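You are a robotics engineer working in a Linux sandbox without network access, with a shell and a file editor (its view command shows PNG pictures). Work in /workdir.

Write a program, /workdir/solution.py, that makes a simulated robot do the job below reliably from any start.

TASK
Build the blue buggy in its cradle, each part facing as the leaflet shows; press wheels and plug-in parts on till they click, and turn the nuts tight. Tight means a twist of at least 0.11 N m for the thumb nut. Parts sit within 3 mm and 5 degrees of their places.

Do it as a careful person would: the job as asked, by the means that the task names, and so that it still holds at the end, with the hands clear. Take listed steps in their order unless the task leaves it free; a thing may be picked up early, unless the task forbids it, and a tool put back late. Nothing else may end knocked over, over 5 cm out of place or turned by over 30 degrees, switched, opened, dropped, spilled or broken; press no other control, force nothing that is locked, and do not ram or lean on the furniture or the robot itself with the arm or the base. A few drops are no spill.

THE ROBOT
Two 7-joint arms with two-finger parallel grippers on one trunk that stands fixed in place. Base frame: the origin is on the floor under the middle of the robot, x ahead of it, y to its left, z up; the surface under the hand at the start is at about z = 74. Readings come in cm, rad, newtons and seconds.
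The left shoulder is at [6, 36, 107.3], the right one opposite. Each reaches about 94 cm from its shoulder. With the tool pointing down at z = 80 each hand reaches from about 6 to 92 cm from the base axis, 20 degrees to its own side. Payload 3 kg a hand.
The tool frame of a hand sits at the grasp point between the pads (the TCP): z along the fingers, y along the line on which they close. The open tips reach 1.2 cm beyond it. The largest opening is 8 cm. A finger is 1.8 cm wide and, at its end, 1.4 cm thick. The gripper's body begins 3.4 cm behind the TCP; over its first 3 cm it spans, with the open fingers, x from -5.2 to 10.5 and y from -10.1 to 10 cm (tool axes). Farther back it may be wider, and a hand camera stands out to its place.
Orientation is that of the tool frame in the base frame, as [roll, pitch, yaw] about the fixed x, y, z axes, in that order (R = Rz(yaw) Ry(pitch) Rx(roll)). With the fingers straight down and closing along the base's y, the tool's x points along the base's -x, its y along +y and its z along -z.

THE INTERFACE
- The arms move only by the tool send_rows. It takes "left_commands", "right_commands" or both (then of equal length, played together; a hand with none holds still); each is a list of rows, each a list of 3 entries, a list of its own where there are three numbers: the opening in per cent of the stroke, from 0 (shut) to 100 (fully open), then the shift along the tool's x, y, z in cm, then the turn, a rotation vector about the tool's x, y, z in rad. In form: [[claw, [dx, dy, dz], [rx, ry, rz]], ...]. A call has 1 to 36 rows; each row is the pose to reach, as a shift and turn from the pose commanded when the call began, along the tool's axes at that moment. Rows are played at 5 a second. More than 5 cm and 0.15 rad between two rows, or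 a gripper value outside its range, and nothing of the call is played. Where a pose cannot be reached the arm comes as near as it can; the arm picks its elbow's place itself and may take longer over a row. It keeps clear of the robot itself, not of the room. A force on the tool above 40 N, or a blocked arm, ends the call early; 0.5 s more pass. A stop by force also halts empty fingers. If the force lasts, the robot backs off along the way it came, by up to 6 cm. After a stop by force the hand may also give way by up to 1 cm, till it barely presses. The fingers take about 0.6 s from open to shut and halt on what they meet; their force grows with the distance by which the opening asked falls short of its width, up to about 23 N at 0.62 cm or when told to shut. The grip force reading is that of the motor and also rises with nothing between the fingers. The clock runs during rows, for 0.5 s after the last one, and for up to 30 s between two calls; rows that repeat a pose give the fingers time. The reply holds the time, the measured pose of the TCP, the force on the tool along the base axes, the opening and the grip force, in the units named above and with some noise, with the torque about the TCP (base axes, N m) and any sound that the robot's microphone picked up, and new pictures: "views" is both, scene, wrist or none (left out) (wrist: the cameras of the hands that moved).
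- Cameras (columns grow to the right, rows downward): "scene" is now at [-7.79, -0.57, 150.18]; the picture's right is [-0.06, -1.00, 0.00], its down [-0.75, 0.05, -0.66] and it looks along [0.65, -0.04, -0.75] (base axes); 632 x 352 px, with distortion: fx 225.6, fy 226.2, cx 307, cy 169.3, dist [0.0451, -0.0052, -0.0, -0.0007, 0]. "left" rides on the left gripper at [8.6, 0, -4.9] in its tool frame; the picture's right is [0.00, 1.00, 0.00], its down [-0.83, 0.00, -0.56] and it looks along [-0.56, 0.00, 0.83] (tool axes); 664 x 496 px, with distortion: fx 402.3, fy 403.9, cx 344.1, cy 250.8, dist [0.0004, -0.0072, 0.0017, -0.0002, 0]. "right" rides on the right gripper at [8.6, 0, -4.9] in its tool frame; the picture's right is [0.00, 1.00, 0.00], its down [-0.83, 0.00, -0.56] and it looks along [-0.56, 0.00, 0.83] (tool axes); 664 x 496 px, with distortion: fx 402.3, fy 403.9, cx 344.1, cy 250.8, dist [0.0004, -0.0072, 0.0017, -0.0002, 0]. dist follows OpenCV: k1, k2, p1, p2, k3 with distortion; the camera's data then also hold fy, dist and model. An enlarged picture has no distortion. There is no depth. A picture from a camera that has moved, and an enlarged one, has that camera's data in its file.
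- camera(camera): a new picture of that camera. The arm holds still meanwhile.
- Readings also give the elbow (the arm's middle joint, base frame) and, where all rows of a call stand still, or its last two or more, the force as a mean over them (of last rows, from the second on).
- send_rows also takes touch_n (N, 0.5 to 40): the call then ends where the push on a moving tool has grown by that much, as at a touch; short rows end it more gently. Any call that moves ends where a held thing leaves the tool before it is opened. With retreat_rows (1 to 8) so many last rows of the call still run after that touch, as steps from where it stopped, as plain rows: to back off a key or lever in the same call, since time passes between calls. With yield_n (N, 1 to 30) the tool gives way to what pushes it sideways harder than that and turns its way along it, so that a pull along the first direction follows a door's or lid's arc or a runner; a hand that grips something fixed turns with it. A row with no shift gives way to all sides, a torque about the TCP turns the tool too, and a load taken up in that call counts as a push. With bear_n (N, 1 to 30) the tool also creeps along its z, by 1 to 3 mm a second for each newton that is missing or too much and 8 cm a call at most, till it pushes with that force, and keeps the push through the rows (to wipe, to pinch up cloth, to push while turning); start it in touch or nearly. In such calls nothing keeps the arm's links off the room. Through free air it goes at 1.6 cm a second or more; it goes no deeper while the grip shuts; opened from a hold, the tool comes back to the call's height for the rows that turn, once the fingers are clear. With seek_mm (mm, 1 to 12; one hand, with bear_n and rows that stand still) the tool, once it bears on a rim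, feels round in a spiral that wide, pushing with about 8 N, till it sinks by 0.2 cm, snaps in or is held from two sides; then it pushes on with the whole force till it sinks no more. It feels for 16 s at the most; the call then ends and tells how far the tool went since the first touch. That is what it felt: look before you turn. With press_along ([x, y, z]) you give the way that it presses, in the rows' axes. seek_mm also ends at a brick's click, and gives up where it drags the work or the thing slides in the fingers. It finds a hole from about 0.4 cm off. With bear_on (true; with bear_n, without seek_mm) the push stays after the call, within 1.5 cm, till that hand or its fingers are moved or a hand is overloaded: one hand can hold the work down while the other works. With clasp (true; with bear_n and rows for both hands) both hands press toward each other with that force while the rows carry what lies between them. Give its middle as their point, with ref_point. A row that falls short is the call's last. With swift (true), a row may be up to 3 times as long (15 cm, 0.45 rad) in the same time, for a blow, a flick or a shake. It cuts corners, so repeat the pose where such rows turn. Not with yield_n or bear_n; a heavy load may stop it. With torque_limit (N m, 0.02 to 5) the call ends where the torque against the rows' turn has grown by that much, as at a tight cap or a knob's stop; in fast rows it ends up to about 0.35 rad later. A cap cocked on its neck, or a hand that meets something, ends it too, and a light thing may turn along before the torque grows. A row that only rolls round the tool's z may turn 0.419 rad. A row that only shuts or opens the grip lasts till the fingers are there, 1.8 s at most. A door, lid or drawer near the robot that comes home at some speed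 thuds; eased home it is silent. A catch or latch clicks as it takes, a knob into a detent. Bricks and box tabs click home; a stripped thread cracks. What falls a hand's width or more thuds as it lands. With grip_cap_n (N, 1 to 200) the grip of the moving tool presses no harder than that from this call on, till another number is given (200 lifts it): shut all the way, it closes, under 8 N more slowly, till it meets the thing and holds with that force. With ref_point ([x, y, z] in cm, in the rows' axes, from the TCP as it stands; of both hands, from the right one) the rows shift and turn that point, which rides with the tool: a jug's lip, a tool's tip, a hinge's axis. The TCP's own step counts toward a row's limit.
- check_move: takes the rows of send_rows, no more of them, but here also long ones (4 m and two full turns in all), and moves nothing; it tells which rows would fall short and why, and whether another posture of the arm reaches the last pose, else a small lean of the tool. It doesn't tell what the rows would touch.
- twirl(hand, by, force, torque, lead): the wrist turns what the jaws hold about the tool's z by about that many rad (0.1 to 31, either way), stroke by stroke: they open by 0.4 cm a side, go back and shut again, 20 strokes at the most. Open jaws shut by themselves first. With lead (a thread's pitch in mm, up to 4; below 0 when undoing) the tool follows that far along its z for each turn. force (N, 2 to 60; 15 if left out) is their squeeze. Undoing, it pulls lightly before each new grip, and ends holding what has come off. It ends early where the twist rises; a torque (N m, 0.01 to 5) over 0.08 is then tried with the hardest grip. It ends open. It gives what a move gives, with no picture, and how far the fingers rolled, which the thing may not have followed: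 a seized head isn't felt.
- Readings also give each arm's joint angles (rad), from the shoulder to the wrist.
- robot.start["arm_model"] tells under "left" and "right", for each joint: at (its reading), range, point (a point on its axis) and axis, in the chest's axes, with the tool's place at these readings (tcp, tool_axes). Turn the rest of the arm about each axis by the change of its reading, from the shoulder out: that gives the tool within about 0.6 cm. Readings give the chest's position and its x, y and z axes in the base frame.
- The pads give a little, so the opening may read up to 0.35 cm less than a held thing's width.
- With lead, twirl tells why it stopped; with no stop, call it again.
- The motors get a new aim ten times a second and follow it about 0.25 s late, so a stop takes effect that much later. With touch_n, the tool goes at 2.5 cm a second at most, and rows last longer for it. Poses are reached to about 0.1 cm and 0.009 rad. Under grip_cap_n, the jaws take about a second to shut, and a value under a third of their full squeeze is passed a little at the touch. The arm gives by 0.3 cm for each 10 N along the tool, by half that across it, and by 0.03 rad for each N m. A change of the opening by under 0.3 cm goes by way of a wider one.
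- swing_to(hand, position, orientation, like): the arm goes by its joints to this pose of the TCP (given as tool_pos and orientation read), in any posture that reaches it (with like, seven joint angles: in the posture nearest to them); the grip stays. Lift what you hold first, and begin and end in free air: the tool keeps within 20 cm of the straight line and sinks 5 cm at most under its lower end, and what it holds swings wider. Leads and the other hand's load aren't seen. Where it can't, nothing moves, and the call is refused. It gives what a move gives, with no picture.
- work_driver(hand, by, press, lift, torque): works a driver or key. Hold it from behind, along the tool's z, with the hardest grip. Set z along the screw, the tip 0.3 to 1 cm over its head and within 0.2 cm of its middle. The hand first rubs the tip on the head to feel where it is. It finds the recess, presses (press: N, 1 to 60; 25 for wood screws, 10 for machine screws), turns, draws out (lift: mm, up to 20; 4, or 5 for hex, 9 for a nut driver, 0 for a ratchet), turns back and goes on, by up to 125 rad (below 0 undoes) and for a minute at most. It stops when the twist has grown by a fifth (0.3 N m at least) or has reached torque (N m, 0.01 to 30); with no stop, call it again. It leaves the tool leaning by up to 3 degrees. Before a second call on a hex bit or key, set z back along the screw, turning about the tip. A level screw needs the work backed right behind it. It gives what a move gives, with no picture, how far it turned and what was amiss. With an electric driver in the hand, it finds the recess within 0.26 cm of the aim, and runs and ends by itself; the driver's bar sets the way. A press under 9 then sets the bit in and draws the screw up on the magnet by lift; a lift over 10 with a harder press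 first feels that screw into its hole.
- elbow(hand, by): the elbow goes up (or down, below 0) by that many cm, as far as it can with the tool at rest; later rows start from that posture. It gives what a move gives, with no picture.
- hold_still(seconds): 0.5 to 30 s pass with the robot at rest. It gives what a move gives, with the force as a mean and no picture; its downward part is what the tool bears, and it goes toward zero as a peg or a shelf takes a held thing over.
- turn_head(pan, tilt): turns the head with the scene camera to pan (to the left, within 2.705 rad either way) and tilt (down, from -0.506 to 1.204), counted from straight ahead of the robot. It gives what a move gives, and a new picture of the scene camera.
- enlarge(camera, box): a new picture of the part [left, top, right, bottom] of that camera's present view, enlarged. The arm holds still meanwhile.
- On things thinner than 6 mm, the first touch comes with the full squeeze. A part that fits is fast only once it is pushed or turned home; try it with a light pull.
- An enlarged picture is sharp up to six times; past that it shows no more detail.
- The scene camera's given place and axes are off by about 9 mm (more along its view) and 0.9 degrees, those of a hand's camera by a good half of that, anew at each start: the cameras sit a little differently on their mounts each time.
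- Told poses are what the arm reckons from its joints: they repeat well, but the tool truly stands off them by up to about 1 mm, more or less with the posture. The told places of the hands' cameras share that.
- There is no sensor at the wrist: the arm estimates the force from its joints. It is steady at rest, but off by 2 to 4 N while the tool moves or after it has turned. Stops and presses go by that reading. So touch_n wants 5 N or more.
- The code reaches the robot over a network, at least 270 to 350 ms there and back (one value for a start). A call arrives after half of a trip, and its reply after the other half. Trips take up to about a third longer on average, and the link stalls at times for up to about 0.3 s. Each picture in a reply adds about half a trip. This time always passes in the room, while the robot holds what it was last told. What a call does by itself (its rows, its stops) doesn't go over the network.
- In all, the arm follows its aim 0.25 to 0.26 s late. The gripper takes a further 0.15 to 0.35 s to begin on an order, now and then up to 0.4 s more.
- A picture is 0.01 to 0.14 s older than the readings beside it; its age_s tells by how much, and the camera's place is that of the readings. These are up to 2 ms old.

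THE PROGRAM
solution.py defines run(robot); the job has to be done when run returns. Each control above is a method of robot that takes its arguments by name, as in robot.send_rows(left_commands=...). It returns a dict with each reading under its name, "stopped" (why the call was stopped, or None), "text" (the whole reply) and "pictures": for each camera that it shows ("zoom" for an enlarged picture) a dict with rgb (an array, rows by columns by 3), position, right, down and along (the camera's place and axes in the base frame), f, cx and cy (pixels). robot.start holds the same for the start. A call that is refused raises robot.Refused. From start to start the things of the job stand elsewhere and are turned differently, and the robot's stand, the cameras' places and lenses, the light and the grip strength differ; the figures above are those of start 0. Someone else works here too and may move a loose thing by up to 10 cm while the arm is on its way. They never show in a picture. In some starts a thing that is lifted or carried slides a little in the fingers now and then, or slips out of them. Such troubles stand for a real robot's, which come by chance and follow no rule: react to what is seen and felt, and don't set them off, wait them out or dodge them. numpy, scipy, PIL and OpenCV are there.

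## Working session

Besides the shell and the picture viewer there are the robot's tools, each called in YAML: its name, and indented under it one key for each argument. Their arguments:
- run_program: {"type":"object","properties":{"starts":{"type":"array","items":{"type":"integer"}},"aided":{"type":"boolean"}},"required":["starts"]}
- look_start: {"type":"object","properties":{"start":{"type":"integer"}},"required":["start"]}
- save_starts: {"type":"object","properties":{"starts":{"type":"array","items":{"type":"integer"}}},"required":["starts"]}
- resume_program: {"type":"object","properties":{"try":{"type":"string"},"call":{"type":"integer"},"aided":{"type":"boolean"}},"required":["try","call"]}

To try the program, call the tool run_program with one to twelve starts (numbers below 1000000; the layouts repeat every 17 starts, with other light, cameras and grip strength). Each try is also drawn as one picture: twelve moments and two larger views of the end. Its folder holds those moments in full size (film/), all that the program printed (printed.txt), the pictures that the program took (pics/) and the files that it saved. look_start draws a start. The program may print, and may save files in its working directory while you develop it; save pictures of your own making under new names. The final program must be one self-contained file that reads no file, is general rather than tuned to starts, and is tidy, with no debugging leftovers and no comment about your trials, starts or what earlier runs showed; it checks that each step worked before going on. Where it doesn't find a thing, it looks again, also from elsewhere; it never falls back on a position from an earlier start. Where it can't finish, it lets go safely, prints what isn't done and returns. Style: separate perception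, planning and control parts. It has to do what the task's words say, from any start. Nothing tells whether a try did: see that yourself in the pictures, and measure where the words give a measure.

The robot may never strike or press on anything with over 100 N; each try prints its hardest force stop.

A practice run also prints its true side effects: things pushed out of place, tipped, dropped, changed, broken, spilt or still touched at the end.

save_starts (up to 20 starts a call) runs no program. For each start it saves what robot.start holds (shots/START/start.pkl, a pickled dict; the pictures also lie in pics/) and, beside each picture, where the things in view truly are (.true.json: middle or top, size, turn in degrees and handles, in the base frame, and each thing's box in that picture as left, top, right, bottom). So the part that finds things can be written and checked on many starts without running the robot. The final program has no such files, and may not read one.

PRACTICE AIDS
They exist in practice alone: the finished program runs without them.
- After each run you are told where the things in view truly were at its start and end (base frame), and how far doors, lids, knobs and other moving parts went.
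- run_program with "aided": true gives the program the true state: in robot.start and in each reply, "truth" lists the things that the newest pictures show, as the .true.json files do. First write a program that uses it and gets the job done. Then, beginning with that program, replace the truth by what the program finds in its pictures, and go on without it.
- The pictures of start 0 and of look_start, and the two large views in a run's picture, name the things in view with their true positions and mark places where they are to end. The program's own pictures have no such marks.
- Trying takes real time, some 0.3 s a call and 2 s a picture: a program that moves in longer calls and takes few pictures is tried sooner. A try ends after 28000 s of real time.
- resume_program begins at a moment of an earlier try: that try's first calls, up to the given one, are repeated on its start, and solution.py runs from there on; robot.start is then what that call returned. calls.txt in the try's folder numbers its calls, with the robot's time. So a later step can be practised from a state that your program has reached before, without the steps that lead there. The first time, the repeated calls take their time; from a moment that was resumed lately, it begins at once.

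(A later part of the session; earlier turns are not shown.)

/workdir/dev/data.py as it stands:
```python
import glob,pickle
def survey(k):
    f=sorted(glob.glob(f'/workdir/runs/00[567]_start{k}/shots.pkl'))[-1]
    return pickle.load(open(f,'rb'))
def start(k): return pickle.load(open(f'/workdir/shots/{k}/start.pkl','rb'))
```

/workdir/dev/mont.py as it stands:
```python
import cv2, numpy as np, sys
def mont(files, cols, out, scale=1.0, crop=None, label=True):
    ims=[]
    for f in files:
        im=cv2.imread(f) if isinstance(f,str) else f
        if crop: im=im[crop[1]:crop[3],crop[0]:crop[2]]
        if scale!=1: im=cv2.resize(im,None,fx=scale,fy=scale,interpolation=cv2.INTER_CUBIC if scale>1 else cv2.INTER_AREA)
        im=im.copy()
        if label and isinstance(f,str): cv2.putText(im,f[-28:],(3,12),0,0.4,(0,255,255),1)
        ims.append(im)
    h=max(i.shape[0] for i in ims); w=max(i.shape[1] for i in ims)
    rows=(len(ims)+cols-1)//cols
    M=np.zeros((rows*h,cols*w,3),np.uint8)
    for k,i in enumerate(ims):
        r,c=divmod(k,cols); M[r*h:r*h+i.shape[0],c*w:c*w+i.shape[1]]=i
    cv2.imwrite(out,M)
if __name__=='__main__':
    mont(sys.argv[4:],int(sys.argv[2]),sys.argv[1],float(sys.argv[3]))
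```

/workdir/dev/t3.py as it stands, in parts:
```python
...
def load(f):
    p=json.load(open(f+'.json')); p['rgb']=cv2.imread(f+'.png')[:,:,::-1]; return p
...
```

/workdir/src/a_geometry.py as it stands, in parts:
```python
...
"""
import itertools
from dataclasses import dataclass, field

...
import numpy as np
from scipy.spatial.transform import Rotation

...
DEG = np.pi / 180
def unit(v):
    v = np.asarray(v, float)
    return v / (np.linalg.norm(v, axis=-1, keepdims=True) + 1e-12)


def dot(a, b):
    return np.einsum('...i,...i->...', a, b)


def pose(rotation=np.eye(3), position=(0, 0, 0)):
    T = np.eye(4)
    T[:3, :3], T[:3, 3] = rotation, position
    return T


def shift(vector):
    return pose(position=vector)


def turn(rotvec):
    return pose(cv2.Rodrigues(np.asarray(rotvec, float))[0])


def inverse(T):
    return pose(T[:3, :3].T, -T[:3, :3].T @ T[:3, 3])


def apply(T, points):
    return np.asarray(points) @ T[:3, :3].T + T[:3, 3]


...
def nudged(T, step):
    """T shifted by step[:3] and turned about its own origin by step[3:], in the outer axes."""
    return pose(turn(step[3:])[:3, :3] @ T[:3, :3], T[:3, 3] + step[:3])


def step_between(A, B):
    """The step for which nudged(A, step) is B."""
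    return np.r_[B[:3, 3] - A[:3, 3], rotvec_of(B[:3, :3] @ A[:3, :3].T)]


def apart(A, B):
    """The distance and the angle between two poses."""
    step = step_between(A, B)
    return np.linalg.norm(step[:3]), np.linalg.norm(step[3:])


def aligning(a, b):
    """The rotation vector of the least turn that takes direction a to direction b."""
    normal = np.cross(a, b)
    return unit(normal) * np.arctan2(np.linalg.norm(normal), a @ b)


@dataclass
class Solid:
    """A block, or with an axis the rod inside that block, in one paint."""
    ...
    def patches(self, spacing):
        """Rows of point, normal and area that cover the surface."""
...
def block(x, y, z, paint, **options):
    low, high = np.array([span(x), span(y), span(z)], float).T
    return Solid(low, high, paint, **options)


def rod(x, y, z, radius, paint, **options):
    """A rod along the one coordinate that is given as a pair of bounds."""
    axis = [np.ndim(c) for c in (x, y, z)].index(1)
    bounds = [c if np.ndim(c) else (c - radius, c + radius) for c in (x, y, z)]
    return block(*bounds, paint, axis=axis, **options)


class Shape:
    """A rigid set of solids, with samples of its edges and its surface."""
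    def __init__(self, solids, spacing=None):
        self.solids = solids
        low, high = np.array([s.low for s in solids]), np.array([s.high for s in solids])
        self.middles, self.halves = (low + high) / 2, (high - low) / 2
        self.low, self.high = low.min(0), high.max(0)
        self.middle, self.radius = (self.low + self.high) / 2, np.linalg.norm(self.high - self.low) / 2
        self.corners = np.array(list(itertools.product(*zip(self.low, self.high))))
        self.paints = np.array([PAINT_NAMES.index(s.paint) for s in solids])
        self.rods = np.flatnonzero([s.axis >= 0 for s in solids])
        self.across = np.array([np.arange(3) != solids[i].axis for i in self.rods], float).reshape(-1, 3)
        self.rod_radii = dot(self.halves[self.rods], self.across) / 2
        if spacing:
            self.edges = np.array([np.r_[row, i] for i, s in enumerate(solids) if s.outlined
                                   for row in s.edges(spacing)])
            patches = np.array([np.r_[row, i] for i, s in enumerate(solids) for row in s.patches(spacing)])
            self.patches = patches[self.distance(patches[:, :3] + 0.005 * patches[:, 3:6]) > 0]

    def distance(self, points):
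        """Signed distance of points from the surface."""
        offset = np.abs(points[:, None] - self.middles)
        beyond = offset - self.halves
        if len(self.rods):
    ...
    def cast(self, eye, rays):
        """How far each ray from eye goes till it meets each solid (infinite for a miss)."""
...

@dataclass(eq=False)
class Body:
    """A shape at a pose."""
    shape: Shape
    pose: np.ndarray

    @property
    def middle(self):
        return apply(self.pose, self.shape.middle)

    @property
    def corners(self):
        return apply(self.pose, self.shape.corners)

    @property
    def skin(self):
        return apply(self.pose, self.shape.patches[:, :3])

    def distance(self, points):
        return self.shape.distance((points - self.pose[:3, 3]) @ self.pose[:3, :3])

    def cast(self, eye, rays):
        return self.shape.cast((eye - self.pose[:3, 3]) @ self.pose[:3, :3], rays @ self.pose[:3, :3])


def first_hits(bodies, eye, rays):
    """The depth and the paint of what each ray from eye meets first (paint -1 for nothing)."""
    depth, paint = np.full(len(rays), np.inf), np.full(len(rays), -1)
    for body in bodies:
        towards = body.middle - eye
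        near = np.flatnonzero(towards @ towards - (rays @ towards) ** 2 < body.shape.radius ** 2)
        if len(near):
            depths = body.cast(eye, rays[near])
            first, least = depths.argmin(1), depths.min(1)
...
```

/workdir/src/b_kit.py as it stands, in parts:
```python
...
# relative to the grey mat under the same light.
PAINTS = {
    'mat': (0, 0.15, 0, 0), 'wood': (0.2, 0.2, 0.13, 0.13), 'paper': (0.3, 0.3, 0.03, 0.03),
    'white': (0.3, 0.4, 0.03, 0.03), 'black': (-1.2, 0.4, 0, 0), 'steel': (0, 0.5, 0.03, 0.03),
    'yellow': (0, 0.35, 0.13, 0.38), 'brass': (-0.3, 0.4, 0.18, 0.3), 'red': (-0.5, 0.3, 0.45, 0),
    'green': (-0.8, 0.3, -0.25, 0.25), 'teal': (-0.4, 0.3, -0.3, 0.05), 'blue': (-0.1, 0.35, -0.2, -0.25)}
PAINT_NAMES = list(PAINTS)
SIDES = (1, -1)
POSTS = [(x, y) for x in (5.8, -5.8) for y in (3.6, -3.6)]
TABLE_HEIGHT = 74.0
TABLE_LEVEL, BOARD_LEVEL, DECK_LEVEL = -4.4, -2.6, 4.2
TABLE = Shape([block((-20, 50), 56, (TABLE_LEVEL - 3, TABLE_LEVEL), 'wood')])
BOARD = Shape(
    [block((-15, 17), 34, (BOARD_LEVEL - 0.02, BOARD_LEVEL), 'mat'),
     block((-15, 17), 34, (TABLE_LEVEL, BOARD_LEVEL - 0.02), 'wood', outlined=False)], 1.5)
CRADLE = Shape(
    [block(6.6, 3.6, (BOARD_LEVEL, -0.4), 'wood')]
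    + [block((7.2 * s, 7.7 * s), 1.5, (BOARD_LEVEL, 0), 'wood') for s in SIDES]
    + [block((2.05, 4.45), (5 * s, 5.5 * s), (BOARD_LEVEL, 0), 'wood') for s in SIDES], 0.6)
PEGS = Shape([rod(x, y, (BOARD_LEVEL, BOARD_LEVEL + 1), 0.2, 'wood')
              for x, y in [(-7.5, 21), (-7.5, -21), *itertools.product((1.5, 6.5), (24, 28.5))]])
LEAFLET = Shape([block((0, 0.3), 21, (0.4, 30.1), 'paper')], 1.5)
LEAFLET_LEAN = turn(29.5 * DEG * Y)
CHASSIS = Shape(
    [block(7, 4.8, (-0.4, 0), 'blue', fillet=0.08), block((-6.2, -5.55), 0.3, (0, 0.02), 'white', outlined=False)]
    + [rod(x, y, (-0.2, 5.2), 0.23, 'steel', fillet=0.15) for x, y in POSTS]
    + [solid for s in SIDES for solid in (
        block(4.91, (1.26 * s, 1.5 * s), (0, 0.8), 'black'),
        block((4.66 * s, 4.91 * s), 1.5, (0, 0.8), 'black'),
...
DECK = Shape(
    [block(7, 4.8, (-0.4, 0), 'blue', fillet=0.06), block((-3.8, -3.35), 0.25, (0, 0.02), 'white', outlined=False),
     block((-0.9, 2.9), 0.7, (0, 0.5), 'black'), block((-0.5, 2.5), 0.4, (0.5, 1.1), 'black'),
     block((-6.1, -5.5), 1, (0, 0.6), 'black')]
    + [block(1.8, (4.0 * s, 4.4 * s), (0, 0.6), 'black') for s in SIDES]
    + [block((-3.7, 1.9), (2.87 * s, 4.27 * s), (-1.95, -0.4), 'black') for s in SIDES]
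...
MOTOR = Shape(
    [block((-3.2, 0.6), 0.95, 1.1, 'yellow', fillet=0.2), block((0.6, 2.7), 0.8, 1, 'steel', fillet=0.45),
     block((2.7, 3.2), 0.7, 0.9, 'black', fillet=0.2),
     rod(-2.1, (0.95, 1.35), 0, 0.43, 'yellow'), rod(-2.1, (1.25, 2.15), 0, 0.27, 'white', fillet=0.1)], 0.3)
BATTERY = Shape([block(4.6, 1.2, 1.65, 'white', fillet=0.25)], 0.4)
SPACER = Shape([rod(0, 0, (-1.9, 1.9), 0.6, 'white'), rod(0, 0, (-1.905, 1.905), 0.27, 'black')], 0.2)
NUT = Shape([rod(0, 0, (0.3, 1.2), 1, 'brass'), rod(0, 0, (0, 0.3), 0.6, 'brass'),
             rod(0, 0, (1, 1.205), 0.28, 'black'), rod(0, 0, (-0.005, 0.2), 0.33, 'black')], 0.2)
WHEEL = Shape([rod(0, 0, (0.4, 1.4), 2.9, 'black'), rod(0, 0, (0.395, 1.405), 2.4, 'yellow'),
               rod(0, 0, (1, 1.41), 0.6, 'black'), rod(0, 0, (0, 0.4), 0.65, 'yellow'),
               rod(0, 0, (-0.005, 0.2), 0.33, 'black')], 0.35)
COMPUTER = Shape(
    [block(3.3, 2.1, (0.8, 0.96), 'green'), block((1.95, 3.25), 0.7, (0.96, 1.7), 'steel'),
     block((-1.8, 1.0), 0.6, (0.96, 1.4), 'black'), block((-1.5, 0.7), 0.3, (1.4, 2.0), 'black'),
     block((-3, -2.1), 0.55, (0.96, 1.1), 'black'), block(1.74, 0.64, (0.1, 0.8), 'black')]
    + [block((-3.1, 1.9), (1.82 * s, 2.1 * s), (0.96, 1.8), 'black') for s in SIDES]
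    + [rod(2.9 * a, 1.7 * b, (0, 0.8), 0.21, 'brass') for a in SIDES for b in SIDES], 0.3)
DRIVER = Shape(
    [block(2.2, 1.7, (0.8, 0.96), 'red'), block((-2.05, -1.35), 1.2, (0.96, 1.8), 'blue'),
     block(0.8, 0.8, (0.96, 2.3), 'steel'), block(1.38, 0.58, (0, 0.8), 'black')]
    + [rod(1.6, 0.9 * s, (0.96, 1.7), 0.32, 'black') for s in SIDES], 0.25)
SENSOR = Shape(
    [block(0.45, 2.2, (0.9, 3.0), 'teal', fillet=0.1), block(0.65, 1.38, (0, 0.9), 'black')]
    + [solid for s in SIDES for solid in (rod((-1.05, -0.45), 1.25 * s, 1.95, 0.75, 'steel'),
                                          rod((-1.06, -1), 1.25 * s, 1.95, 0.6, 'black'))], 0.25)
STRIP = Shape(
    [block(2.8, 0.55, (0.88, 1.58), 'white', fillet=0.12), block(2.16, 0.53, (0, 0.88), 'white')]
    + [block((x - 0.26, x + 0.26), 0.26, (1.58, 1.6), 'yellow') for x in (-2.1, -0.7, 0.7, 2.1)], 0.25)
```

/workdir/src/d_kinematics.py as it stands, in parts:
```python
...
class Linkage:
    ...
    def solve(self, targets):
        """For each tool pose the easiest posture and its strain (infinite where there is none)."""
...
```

View /workdir/dev/v.png

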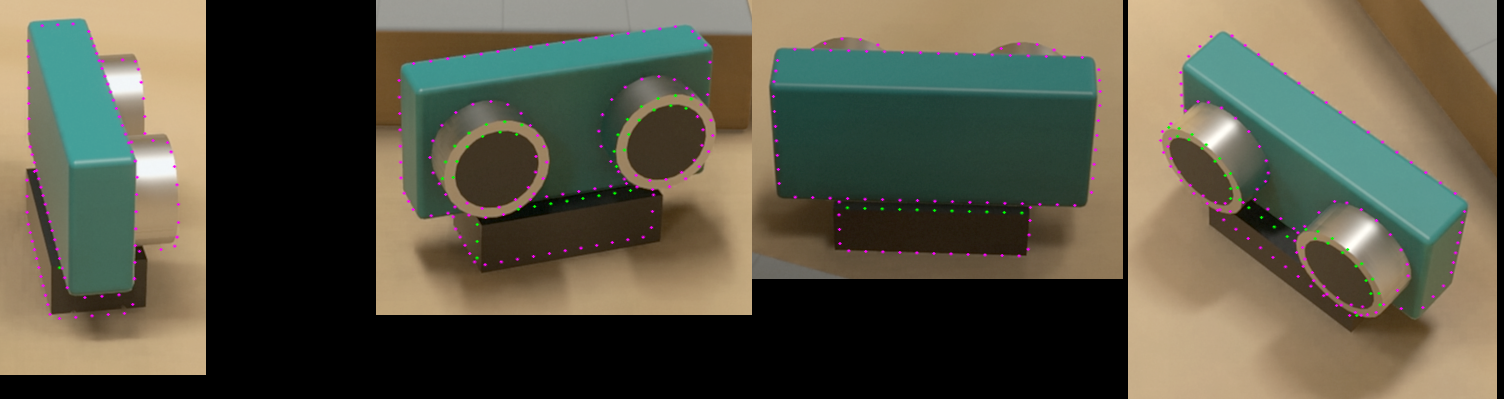

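```bash
cd /workdir && python3 - <<'EOF'
s=open('src/b_kit.py').read()
a=s.index('SENSOR = Shape('); b=s.index('STRIP = Shape(')
s=s[:a]+'''SENSOR = Shape(
    [block(0.45, 2.2, (0.8, 2.9), 'teal', fillet=0.1), block((-0.78, 0.58), 1.38, (0, 0.8), 'black')]
    + [solid for s in SIDES for solid in (rod((-1.05, -0.45), 1.25 * s, 1.85, 0.75, 'steel'),
                                          rod((-1.06, -1), 1.25 * s, 1.85, 0.6, 'black'))], 0.25)
'''+s[b:]
s=s.replace("BOARD_LEVEL + 1), 0.2,","BOARD_LEVEL + 0.8), 0.24,")
s+='''

@dataclass(eq=False)
class Kind:
    """A kind of part: how it looks, where the fingers may take it and how it goes on."""
    name: str
    shape: Shape
    paint: str
    seats: list
    pinches: list
    travel: float
    joint: str = 'rests'
    twins: np.ndarray = field(default_factory=lambda: spins(1))


def spins(count):
    """Evenly spaced turns about z."""
    return np.array([turn(Z * 2 * np.pi * k / count) for k in range(count)])


OVER = turn(np.pi * X)
KINDS = [
    Kind('motor', MOTOR, 'yellow', [shift((-0.705, 3.575, 1.1)), shift((-0.705, -3.575, 1.1)) @ OVER], [], 1.5),
    Kind('battery', BATTERY, 'white', [shift((0, 0, 1.65))], [], 0.8, twins=np.r_[spins(2), spins(2) @ OVER]),
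    Kind('spacer', SPACER, 'white', [shift((x, y, 1.9)) for x, y in POSTS], [], 5.2, twins=np.r_[spins(24), spins(24) @ OVER]),
    Kind('deck', DECK, 'blue', [shift((0, 0, DECK_LEVEL))], [], 1.4),
    Kind('nut', NUT, 'brass', [shift((x, y, DECK_LEVEL)) for x, y in POSTS], [], 1.0, 'screws', spins(24)),
    Kind('wheel', WHEEL, 'yellow', [shift((-2.805, 4.9 * s, 1.1)) @ turn(-s * np.pi / 2 * X) for s in SIDES], [], 0.85, 'clicks', spins(24)),
    Kind('computer', COMPUTER, 'green', [shift((1, 0, 4.7))], [], 0.5, 'clicks'),
    Kind('driver', DRIVER, 'red', [shift((0.6, 0, 6.1))], [], 0.6, 'clicks'),
    Kind('sensor', SENSOR, 'teal', [shift((-5.7, 0, 4.25))], [], 0.6, 'clicks'),
    Kind('strip', STRIP, 'white', [shift((0, 4.2 * s, 4.35)) for s in SIDES], [], 0.5, 'clicks', spins(2))]
'''
open('src/b_kit.py','w').write(s)
EOF
cat > src/c_perception.py <<'EOF'


# ======================================================================================
# Perception
# ======================================================================================

TINT_TICKS = np.arange(-2.6, 1.4, 0.1), np.arange(-0.6, 0.8, 0.02), np.arange(-0.6, 0.6, 0.02)
MAT_COLOUR = np.array([1.02, 1, 0.98])
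SIGHTS = sphere_points(160)


@functools.cache
def likelihoods():
    """The likelihood of each tint (rows) under each paint (columns)."""
    light, *chroma = (grid.ravel() for grid in np.meshgrid(*TINT_TICKS, indexing='ij'))
    columns = []
    for mean_light, light_spread, *mean_chroma, spread in PAINTS.values():
        strength, hue = np.linalg.norm(mean_chroma), unit(np.add(mean_chroma, 0.01))
        off = np.transpose(chroma) - mean_chroma
        narrow = 0.008 + 0.06 * strength + 0.006 * np.exp(-light)
        wide = narrow + spread
        misfit = (((light - mean_light) / light_spread) ** 2 + (off @ hue / wide) ** 2
                  + (off @ [hue[1], -hue[0]] / narrow) ** 2)
        columns.append((1 + misfit / 6) ** -4.5 / (light_spread * wide * narrow))
    return np.transpose(columns).astype(np.float32)


def log_colour(paint):
    light, _, red, green, _ = PAINTS[paint]
    return light + np.log([1 + 2 * red + green, 1 - red + green, 1 - red - 2 * green])


@functools.cache
def appearance(shape, count=96):
    """For each line of sight: points spread evenly over what shows of a shape, their paints, and its area."""
    points, paints, areas = [], [], []
    spread = (np.arange(1, 5 * count)[:, None] * [0.7548777, 0.5698403]) % 1 - 0.5
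    for sight in SIGHTS:
        plane = turn(aligning(Z, sight))[:3, :2]
        size = np.ptp(shape.corners @ plane, axis=0)
        eye = shape.middle + 1e3 * sight
        rays = unit(shape.middle + spread * size @ plane.T - eye)
        depths = shape.cast(eye, rays)
        hits = np.flatnonzero(np.isfinite(depths.min(1)))
        chosen = np.resize(hits, count)
        points.append(eye + rays[chosen] * depths[chosen].min(1)[:, None])
        paints.append(shape.paints[depths[chosen].argmin(1)])
        areas.append(size.prod() * len(hits) / len(rays))
    return np.float32(points), np.array(paints), np.array(areas)


class View:
    """One picture, freed of distortion, with its camera's pose and the hand in front of it."""

    CELL = 4

    def __init__(self, picture, mount_error=np.eye(4), hand=()):
        self.focal, self.centre, self.hand = picture['f'], np.float32([picture['cx'], picture['cy']]), list(hand)
        self.rgb = picture['rgb']
        self.size = np.array(self.rgb.shape[1::-1])
        if 'dist' in picture:
            bent, straight = (np.array([[self.focal, 0, self.centre[0]], [0, f, self.centre[1]], [0, 0, 1]])
                              for f in (picture['fy'], self.focal))
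            maps = cv2.initUndistortRectifyMap(bent, np.array(picture['dist']), None, straight, self.size, cv2.CV_32F)
            self.rgb = cv2.remap(self.rgb, *maps, cv2.INTER_CUBIC, borderMode=cv2.BORDER_REPLICATE)
        axes = Rotation.from_matrix(np.c_[picture['right'], picture['down'], picture['along']])
        self.told = pose(axes.as_matrix(), picture['position'])
        self.pose = self.told @ mount_error
        self.radiance = cv2.GaussianBlur((np.float32(self.rgb) / 100) ** 1.6, (0, 0), 0.8)
        self.tints = self.depth = self.backdrop = None

    @property
    def eye(self):
        return self.pose[:3, 3]

    def local(self, points):
        return (points - self.eye) @ self.pose[:3, :3]

    def pixels(self, local):
        return self.centre + self.focal * local[..., :2] / np.maximum(local[..., 2:], 0.1)

    def project(self, points):
        return self.pixels(self.local(points))

    def contains(self, pixels, border=0):
        inside = (pixels >= border) & (pixels < self.size - 1 - border)
        return inside[..., 0] & inside[..., 1]

    def expect(self, bodies):
        """Works out how well the known bodies explain each pixel, and how far away they are."""
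        cells = np.stack(np.meshgrid(*(np.arange(1.5, n, self.CELL) for n in self.size)), -1)
        rays = unit(np.insert((cells - self.centre) / self.focal, 2, 1, -1)) @ self.pose[:3, :3].T
        depth, paint = first_hits(bodies + self.hand, self.eye, rays.reshape(-1, 3))
        self.depth, paint = depth.reshape(rays.shape[:2]) * (rays @ self.pose[:3, 2]), paint.reshape(rays.shape[:2])
        if self.tints is None:
            self.tints = self.read_tints(paint)
        paint = np.uint8(np.where(paint < 0, PAINT_NAMES.index('wood'), paint))
        nearby = [cv2.resize(p, self.size, interpolation=cv2.INTER_NEAREST)
                  for p in (paint, cv2.erode(paint, None), cv2.dilate(paint, None))]
        table = likelihoods()
        self.backdrop = np.max([table[self.tints, p] for p in nearby], 0) + 0.01 * table.sum(1)[self.tints]

    def read_tints(self, paint):
        """The tint of each pixel, with the light that falls on the nearby mat or wood taken out."""
        colour = cv2.GaussianBlur(np.float32(self.rgb) + 2, (0, 0), 0.8)
        coarse, paint = np.log(colour[2::self.CELL, 2::self.CELL][2::5, 2::5]), paint[2::5, 2::5]
        light = np.full(coarse.shape, np.nan, np.float32)
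        for name in 'mat', 'wood':
            shown = paint == PAINT_NAMES.index(name)
            light[shown] = coarse[shown] - log_colour(name)
        known = np.isfinite(light[..., 0])
        if known.sum() < 20:
            light[:] = np.median(coarse) + np.log(MAT_COLOUR)
        else:
            width = int(np.clip(0.5 * self.focal / np.median(self.depth[2::5, 2::5][known]), 5, 21)) | 1
            light[~known] = np.median(light[known], 0)
            light = ndimage.median_filter(light, (width, width, 1))
        red, green, blue = cv2.split(colour / cv2.resize(np.exp(cv2.blur(light, (3, 3))), self.size))
        total = red + green + blue
        values = np.log(total / 3), (red - green) / total, (green - blue) / total
        steps = [np.rint((v - t[0]) / (t[1] - t[0])).astype(int) for v, t in zip(values, TINT_TICKS)]
        return np.int32(np.ravel_multi_index(steps, [len(t) for t in TINT_TICKS], mode='clip'))

    def evidence(self, local, paints):
        """From -1 to 1, how much likelier these paints are at these points than the known bodies; 0 if hidden."""
        pixels = self.pixels(local)
        inside = self.contains(pixels)
        u, v = (np.int32(pixels[..., k] + 0.5) * inside for k in (0, 1))
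        ours, theirs = likelihoods()[self.tints[v, u], paints], self.backdrop[v, u]
        shown = inside & (local[..., 2] < self.depth[v // self.CELL, u // self.CELL] + 0.3)
        return shown * (ours - theirs) / (ours + theirs)

    def find_edges(self, pixels, normals, reach):
        """How far along each normal the likeliest edge lies (pixels), and how clear it is (0 to 1)."""
        step = max(0.5, reach / 10)
        offsets = np.arange(-14, 15) * step
        lines = pixels[:, None] + normals[:, None] * offsets[:, None]
        profile = sum(cv2.remap(self.radiance, np.float32(lines + aside * normals[:, None, ::-1] * [1, -1]), None,
                                cv2.INTER_LINEAR, borderMode=cv2.BORDER_REPLICATE) for aside in (-1.5, 0, 1.5)) / 3
        jump = np.linalg.norm(profile[:, 4:] + profile[:, 3:-1] - profile[:, 1:-3] - profile[:, :-4], axis=2)
        before, here, after, offsets = jump[:, :-2], jump[:, 1:-1], jump[:, 2:], offsets[3:-3]
        contrast = here ** 2 / (0.02 + profile[:, 3:-3].mean(2))
        clarity = ((here > before) & (here >= after)) * contrast / (contrast + 0.03)
        best = np.arange(len(pixels)), (clarity * np.exp(-(offsets / reach) ** 2)).argmax(1)
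        fine = 0.5 * (before - after)[best] / np.minimum((before - 2 * here + after)[best], -1e-9)
        return offsets[best[1]] + step * np.clip(fine, -0.5, 0.5), clarity[best]


def outline(body, view, others):
    """Points on the edges of a body that a view should show, and the directions of these edges."""
    shape, R = body.shape, body.pose[:3, :3]
    eye = (view.eye - body.pose[:3, 3]) @ R
    sight = unit(eye - shape.edges[:, :3])
    a, b = dot(shape.edges[:, 6:9], sight), dot(shape.edges[:, 9:12], sight)
    solid = shape.edges[:, 13].astype(int)
    rim = a * b < 0
    crease = (np.minimum(a, b) > 0.12) & (shape.edges[:, 12] < 0.06)
    keep = rim | crease & (shape.paints[solid] != PAINT_NAMES.index('black'))
    keep &= view.contains(view.project(apply(body.pose, shape.edges[:, :3])), 5)
    edges, sight, rim, solid = shape.edges[keep], sight[keep], rim[keep], solid[keep]
    outward, across = unit(edges[:, 6:9] + edges[:, 9:12]), unit(np.cross(edges[:, 3:6], sight))
    across *= np.sign(dot(across, outward))[:, None]
    points = edges[:, :3] + edges[:, 12:13] * np.where(rim[:, None], across, outward)
    distance = np.linalg.norm(points - eye, axis=1)
    shown = np.ones(len(points), bool)
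    for aside in 0.015, -0.015:
        depths = shape.cast(eye, unit(points + aside * across - eye))
        depths[np.arange(len(points)), solid] = np.inf
        blends = np.isfinite(depths.min(1)) & (shape.paints[depths.argmin(1)] == shape.paints[solid])
        shown &= (depths.min(1) > distance - 0.06) & ~(blends & rim & (aside > 0))
    points = apply(body.pose, points)
    shown &= first_hits(others + view.hand, view.eye, unit(points - view.eye))[0] > distance - 0.1
    return points[shown], edges[shown, 3:6] @ R.T


@dataclass
class Fit:
    """How a set of bodies matched the pictures."""
    agreement: float
    information: np.ndarray


def fit_edges(bodies, views, others=(), reach=0.4, slack=(0.5, 0.3)):
    """Moves the bodies as one till their outlines lie on the edges in the views.

    slack is how far their place and their turn may be off beforehand, as two numbers or six.
    """
    stiffness, moved = np.repeat(slack, 6 // len(slack)) ** -2.0, np.zeros(6)
    for width in np.geomspace(reach, 0.1, 3 + round(2 * np.log2(reach / 0.1))):
        pivot, rows = bodies[0].middle, [np.zeros((0, 9))]
        for view, body in itertools.product(views, bodies):
            points, tangents = outline(body, view, [b for b in [*bodies, *others] if b is not body])
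            if len(points):
                local = view.local(points)
                pixels, scale = view.pixels(local), view.focal / local[:, 2]
                normals = unit(view.project(points + 0.01 * tangents) - pixels)[:, ::-1] * [1, -1]
                offset, clarity = view.find_edges(pixels, normals, max(2, width * np.median(scale)))
                push = np.c_[normals, -dot(normals, local[:, :2]) / local[:, 2]] @ view.pose[:3, :3].T
                rows.append(np.c_[push, np.cross(points - pivot, push), offset / scale, clarity, np.hypot(0.7 / scale, 0.025)])
        rows = np.vstack(rows)
        J, (offset, clarity, noise), step = rows[:, :6], rows[:, 6:].T, np.zeros(6)
        for tolerance in width * np.array([1, 0.6, 0.4, 0.3]):
            weight = clarity / (2 * noise * (1 + ((offset - J @ step) / np.hypot(tolerance, noise)) ** 2)) ** 2
            information = J.T @ (J * weight[:, None])
            step = np.linalg.solve(information + np.diag(stiffness), J.T @ (weight * offset) - stiffness * moved)
        moved += step
        for body in bodies:
            body.pose = nudged(shift(pivot), step) @ shift(-pivot) @ body.pose
    return Fit(np.sum(clarity * np.exp(-((offset - J @ step) / (2 * noise)) ** 2)) / (len(J) + 5), information)


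def paint_score(shape, poses, views):
    """For each pose the area (cm2) over which the views speak for the shape, less that where they speak against."""
    points, paints, areas = appearance(shape)
    score = np.zeros(len(poses))
    for view in views:
        seen = np.float32(inverse(view.pose) @ poses)
        R, p = seen[:, :3, :3], seen[:, None, :3, 3]
        sight = ((-(p @ R)[:, 0] - shape.middle) @ SIGHTS.T).argmax(1)
        score += areas[sight] * view.evidence(points[sight] @ R.transpose(0, 2, 1) + p, paints[sight]).mean(1)
    return score


def climb(shape, poses, views, spread, settle=lambda poses: poses, rounds=5, tries=50):
    """Improves each pose's paint score by ever smaller random steps of the given spread."""
    random = np.random.default_rng(0)
    for scale in 0.7 ** np.arange(rounds):
        steps = random.normal(size=(len(poses), tries, 6)) * spread * scale
        steps[:, 0] = 0
        near = settle(stirred(np.repeat(poses, tries, 0), shape.middle, steps.reshape(-1, 6)))
        scores = paint_score(shape, near, views).reshape(-1, tries)
        poses = near[np.arange(len(poses)) * tries + scores.argmax(1)]
    return poses, scores.max(1)


def search_level(shape, guess, views, extent):
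    """The best pose for a shape within extent (x, y and turn about z) of a guess."""
    x, y, yaw = (grid.ravel() for grid in np.meshgrid(*(np.linspace(-e, e, n) for e, n in zip(extent, (21, 21, 7)))))
    poses = stirred(guess, shape.middle, np.c_[x, y, np.zeros((len(x), 3)), yaw])
    best = poses[np.argsort(-paint_score(shape, poses, views))[:4]]
    poses, scores = climb(shape, best, views, np.array([extent[0], extent[1], 0, 0, 0, 3 * extent[2]]) / 15)
    return poses[scores.argmax()]


def calibrate(chassis, views, errors):
    """The chassis pose and the mount error of each camera that bring its views of the chassis into accord."""
    measures = []
    for camera, name in enumerate(errors):
        for view in views[name]:
            body = Body(CHASSIS, search_level(CHASSIS, chassis, [view], (2.5, 2.5, 0.1)))
            fit = fit_edges([body], [view], reach=0.8, slack=(2, 0.1))
            if fit.agreement > 0.45:
                floor = np.diag(np.repeat([0.03, 0.002], 3) ** 2)
                whiten = np.linalg.inv(np.linalg.cholesky(np.linalg.inv(fit.information) + floor))
                measures.append((camera, view.told, inverse(view.pose) @ body.pose @ shift(CHASSIS.middle), whiten))

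    def unpack(x):
        return nudged(chassis, x[:6]), [nudged(np.eye(4), step) for step in x[6:].reshape(-1, 6)]

    def misfit(x):
        found, mounts = unpack(x)
        middle = found @ shift(CHASSIS.middle)
        level = [(found[2, 3] + TABLE_LEVEL - TABLE_HEIGHT) / 0.1, *found[:2, 2] / 0.002]
        return np.concatenate([whiten @ step_between(middle, told @ mounts[camera] @ seen)
                               for camera, told, seen, whiten in measures]
                              + [level, x[6:] / np.resize(np.repeat([0.5, 0.01], 3), len(x) - 6)])

    found, mounts = unpack(optimize.least_squares(misfit, np.zeros(6 + 6 * len(errors)), loss='soft_l1', x_scale='jac').x)
    return found, dict(zip(errors, mounts)), len(measures)


class Relief:
    """The heights of known bodies over the part of the table where the kit lies."""

    STEP = 0.25

    def __init__(self, bodies, centre):
        self.corner = centre[:2] - (26, 50)
        self.grid = np.stack(np.mgrid[0:56:self.STEP, 0:100:self.STEP], -1) + self.corner
        eye = centre + 1e4 * Z
        rays = unit(np.insert(self.grid, 2, centre[2], -1) - eye)
        depth = first_hits(bodies, eye, rays.reshape(-1, 3))[0].reshape(rays.shape[:2])
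        self.heights = cv2.erode(np.float32(np.maximum(eye[2] + depth * rays[..., 2], TABLE_HEIGHT)), None)

    def height(self, points):
        cell = np.clip(np.int32((points[..., :2] - self.corner) / self.STEP + 0.5), 0, np.array(self.heights.shape) - 1)
        return self.heights[cell[..., 0], cell[..., 1]]

    def settle(self, shape, poses):
        """The poses, raised or lowered till the shape just rests on the relief."""
        feet = shape.feet @ poses[:, :3, :3].transpose(0, 2, 1) + poses[:, None, :3, 3]
        poses[:, 2, 3] += (self.height(feet) - feet[..., 2]).max(1)
        return poses

    def spots(self, kind, views):
        """Places where the views show unexplained paint of this kind, the likeliest first."""
        size = 0.3 * np.sqrt(appearance(kind.shape)[2].mean()) / self.STEP
        response = 0
        for lift in 1.2, 3.4:
            points = np.float32(np.dstack([self.grid, self.heights + lift]))
            votes = np.array([view.evidence(view.local(points), PAINT_NAMES.index(kind.paint)) for view in views])
            share = np.float32(np.maximum(votes, 0).sum(0) / (np.count_nonzero(votes, 0) + 0.7))
            response = np.maximum(response, cv2.GaussianBlur(share, (0, 0), size) - 0.7 * cv2.GaussianBlur(share, (0, 0), 2.5 * size))
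        peaks = (response == ndimage.maximum_filter(response, int(2 * size) + 5)) & (response > 0.05)
        return np.dstack([self.grid, self.heights + 1])[peaks][np.argsort(-response[peaks])], np.sort(response[peaks])[::-1]


def distinct(kind, poses, scores, count):
    """The best poses that differ from each other in their turn, whatever the part's symmetry."""
    chosen, scores = [], np.array(scores)
    while len(chosen) < count and np.isfinite(scores.max()):
        chosen.append(poses[scores.argmax()])
        alike = np.einsum('nij,tij->nt', poses[:, :3, :3], (chosen[-1] @ kind.twins)[:, :3, :3]).max(1)
        scores[alike > 1 + 2 * np.cos(35 * DEG)] = -np.inf
    return np.array(chosen)


@dataclass(eq=False)
class Part(Body):
    """A part of the kit as it was seen, and how sure that is."""
    kind: Kind = None
    quality: float = 0.0


def judge(part, views, others, **options):
    """Fits a part to the views and rates the match of its edges and its paints."""
    agreement = fit_edges([part], views, others, **options).agreement
    area = appearance(part.shape)[2].mean() * len(views)
    part.why = agreement, paint_score(part.shape, part.pose[None], views)[0] / area
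    part.quality = agreement + 0.4 * part.why[1]
    return part


def recognise(kind, spot, views, relief, others):
    """The likeliest pose for a part of this kind that lies, any way up, near a spot."""
    shape = kind.shape
    views = [view for view in views if view.evidence(view.local(spot + Z), 0)]
    views = sorted(views, key=lambda view: -view.focal / view.local(spot)[2])[:4]
    if not views:
        return Part(shape, shift(spot), kind)
    others = [body for body in others if np.linalg.norm(body.middle - spot) < 14 + body.shape.radius]
    settle = functools.partial(relief.settle, shape)
    ups = [up for up in itertools.product((0, 1, -1), repeat=3) if 0 < np.count_nonzero(up) < 3]
    turns = np.concatenate([spins(12) @ turn(aligning(unit(up) + 1e-6, Z)) for up in ups])
    stride = 0.3 + 0.12 * shape.radius
    poses = np.concatenate([shift(spot + stride * np.array([x, y, 0])) @ turns @ shift(-shape.middle)
                            for x in (0, 1, -1) for y in (0, 1, -1)])
    poses = distinct(kind, poses, paint_score(shape, settle(poses), views), 12)
    poses, scores = climb(shape, poses, views, np.repeat([0.5 * stride, 0.18], 3), settle)
    parts = [judge(Part(shape, T, kind), views, others) for T in distinct(kind, poses, scores, 4)]
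    return max(parts, key=lambda part: part.quality)
EOF
python3 - <<'EOF'
s=open('/workdir/src/a_geometry.py').read()
s=s.replace("import itertools\n","import functools\nimport itertools\n").replace("from scipy.spatial","from scipy import ndimage, optimize\nfrom scipy.spatial")
s=s.replace('''def step_between(A, B):''','''def stirred(poses, pivot, steps):
    """Like nudged, for rows of steps, and turning about a point given in the poses' own axes."""
    moved = np.array(np.broadcast_to(poses @ shift(pivot), (len(steps), 4, 4)))
    moved[:, :3, :3] = Rotation.from_rotvec(steps[:, 3:]).as_matrix() @ moved[:, :3, :3]
    moved[:, :3, 3] += steps[:, :3]
    return moved @ shift(-pivot)


def step_between(A, B):''')
s=s.replace('''@dataclass
class Solid:''','''def sphere_points(count):
    """Directions spread evenly over a sphere."""
    z, angle = np.linspace(-1, 1, 2 * count + 1)[1::2], np.arange(count) * np.pi * (3 - np.sqrt(5))
    return np.c_[np.sqrt(1 - z * z) * np.cos(angle), np.sqrt(1 - z * z) * np.sin(angle), z]


@dataclass
class Solid:''')
s=s.replace('''            self.patches = patches[self.distance(patches[:, :3] + 0.005 * patches[:, 3:6]) > 0]
''','''            self.patches = patches[self.distance(patches[:, :3] + 0.005 * patches[:, 3:6]) > 0]
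            rims = self.edges[:, :3] + self.edges[:, 12:13] * unit(self.edges[:, 6:9] + self.edges[:, 9:12])
            self.skin = np.r_[rims, self.patches[:, :3]]
            tips = np.unique((self.skin @ sphere_points(60).T).argmax(0))
            self.feet = np.r_[self.skin[tips], self.skin[::len(self.skin) // 40]]
''')
s=s.replace("apply(self.pose, self.shape.patches[:, :3])","apply(self.pose, self.shape.skin)")
open('/workdir/src/a_geometry.py','w').write(s)
s=open('/workdir/src/b_kit.py').read()
s+='''

@functools.cache
def gripper(gap):
    """The hand in its tool frame, with the fingers that far apart."""
    fingers = [block(width, ((gap / 2 + inner) * s, (gap / 2 + outer) * s), z, paint) for s in SIDES
               for width, inner, outer, z, paint in ((0.9, 0, 1.4, (-1.1, 1.2), 'black'),
                                                     (1, 0.4, 2, (-2, -0.3), 'white'),
                                                     (1.05, 0.8, 2.7, (-3.4, -1.4), 'white'))]
    return Shape(fingers + [block(1.9, 10.1, (-9.5, -3.4), 'white'), block((-5.2, -1.9), 1.6, (-8.2, -4.6), 'black'),
                            block((7.6, 10.5), 1.4, (-8, -4.5), 'black'), block((1.9, 7.6), 0.6, (-8, -6), 'black'),
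                            rod(0, 0, (-16, -9.5), 5, 'white')])
'''
open('/workdir/src/b_kit.py','w').write(s)
EOF
cat > dev/lib.py <<'EOF'
import sys,pickle,time,os,glob
os.environ['OMP_NUM_THREADS']=os.environ['OPENBLAS_NUM_THREADS']='1'
sys.path.insert(0,'/workdir/dev')
for f in sorted(glob.glob('/workdir/src/*.py')): exec(compile(open(f).read(),f,'exec'))
from mont import mont
from data import survey as survey_data, start as start_data
np.set_printoptions(suppress=True,precision=2,linewidth=200); cv2.setNumThreads(1)
K={k.name:k for k in KINDS}
def rpy(T): return Rotation.from_matrix(T[:3,:3]).as_euler('xyz',degrees=True).round(1)
def mkview(p,err=np.eye(4)): return View(p,err,[Body(gripper(round(p['gap'],1)),p['tool'])] if 'tool' in p else [])
def draw(v,bodies,others=(),scale=1,crop=None,gamma=0.7,size=None):
    im=(255*(v.rgb[:,:,::-1]/255.)**gamma).astype(np.uint8); off=np.zeros(2)
    if size:
        c=v.project(bodies[0].middle); r=v.focal/v.local(bodies[0].middle)[2]*(bodies[0].shape.radius+(crop or 0.5)); scale=size/2/r; off=c-r
        im=cv2.warpAffine(im,np.array([[scale,0,-off[0]*scale],[0,scale,-off[1]*scale]]),(size,size),flags=cv2.INTER_CUBIC)
    else: im=cv2.warpAffine(im,np.array([[scale,0,0],[0,scale,0.]]),(int(im.shape[1]*scale),int(im.shape[0]*scale)),flags=cv2.INTER_CUBIC)
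    for b in bodies:
        for p in (v.project(outline(b,v,[o for o in [*bodies,*others] if o is not b])[0])-off)*scale: cv2.circle(im,tuple((p*16).round().astype(int)),10,(255,0,255),-1,cv2.LINE_AA,4)
    return np.ascontiguousarray(im[::-1,::-1])
def paint_stats(pairs):
    "pairs: (view, bodies)"
    D={}
    for v,bodies in pairs:
        v.tints=None; v.expect(bodies)
        g=np.stack(np.meshgrid(np.arange(0,v.size[0],2),np.arange(0,v.size[1],2)),-1); rays=unit(np.insert((g-v.centre)/v.focal,2,1,-1))@v.pose[:3,:3].T
        d,p=first_hits(bodies,v.eye,rays.reshape(-1,3)); p[first_hits(v.hand,v.eye,rays.reshape(-1,3))[0]<d]=-1; p=p.reshape(g.shape[:2])
        for i,n in enumerate(PAINT_NAMES):
            m=cv2.erode(np.uint8(p==i),None)>0; t=v.tints[::2,::2][m]
            if len(t): D.setdefault(n,[]).append(t[np.random.randint(len(t),size=min(len(t),150))])
    for n in D:
        t=np.array([k[i] for k,i in zip(TINT_TICKS,np.unravel_index(np.concatenate(D[n]),[len(k) for k in TINT_TICKS]))]).T; t+=(np.random.rand(*t.shape)-.5)*[.1,.02,.02]
        m=np.median(t,0); h=unit(m[1:]+0.01); q=lambda x:np.percentile(x,[3,16,50,84,97]).round(3)
        print(f'{n:7s}',len(t),'L',q(t[:,0]),'ab %.3f %.3f'%tuple(m[1:]),'rad',q((t[:,1:]-m[1:])@h)*100,'tan',q((t[:,1:]-m[1:])@[h[1],-h[0]])*100)
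EOF
python3 - <<'EOF'
import re
s=open('/workdir/src/b_kit.py').read()
a=s.index('PAINTS = {'); b=s.index('PAINT_NAMES')
s=s[:a]+re.sub(r'(\d)\)',r'\1, 0.04)',s[a:b])+s[b:]
open('/workdir/src/b_kit.py','w').write(s)
EOF
cat > dev/t13.py <<'EOF'
exec(open('/workdir/dev/lib.py').read())
corr,P=pickle.load(open('/workdir/dev/poses0.pkl','rb'))
P['sensor']=shift([0,0,-.12])@P['sensor']; P['strip']=shift([0,0,-.18])@P['strip']
C=shift([58.02,1.03,78.38])
B=[Body(s,C) for s in (TABLE,BOARD,CRADLE,CHASSIS)]+[Body(K[n].shape,T) for n,T in P.items()]+[Body(LEAFLET,shift([79.15,-5.46,74.05])@turn(Z*6.9*DEG)@LEAFLET_LEAN)]
paint_stats([(mkview(p,corr[p['hand']]),B) for p in survey_data(0)[:12]])
EOF
time python3 dev/t13.py
```

```text
real	0m2.387s
user	0m1.879s
sys	0m0.294s
```

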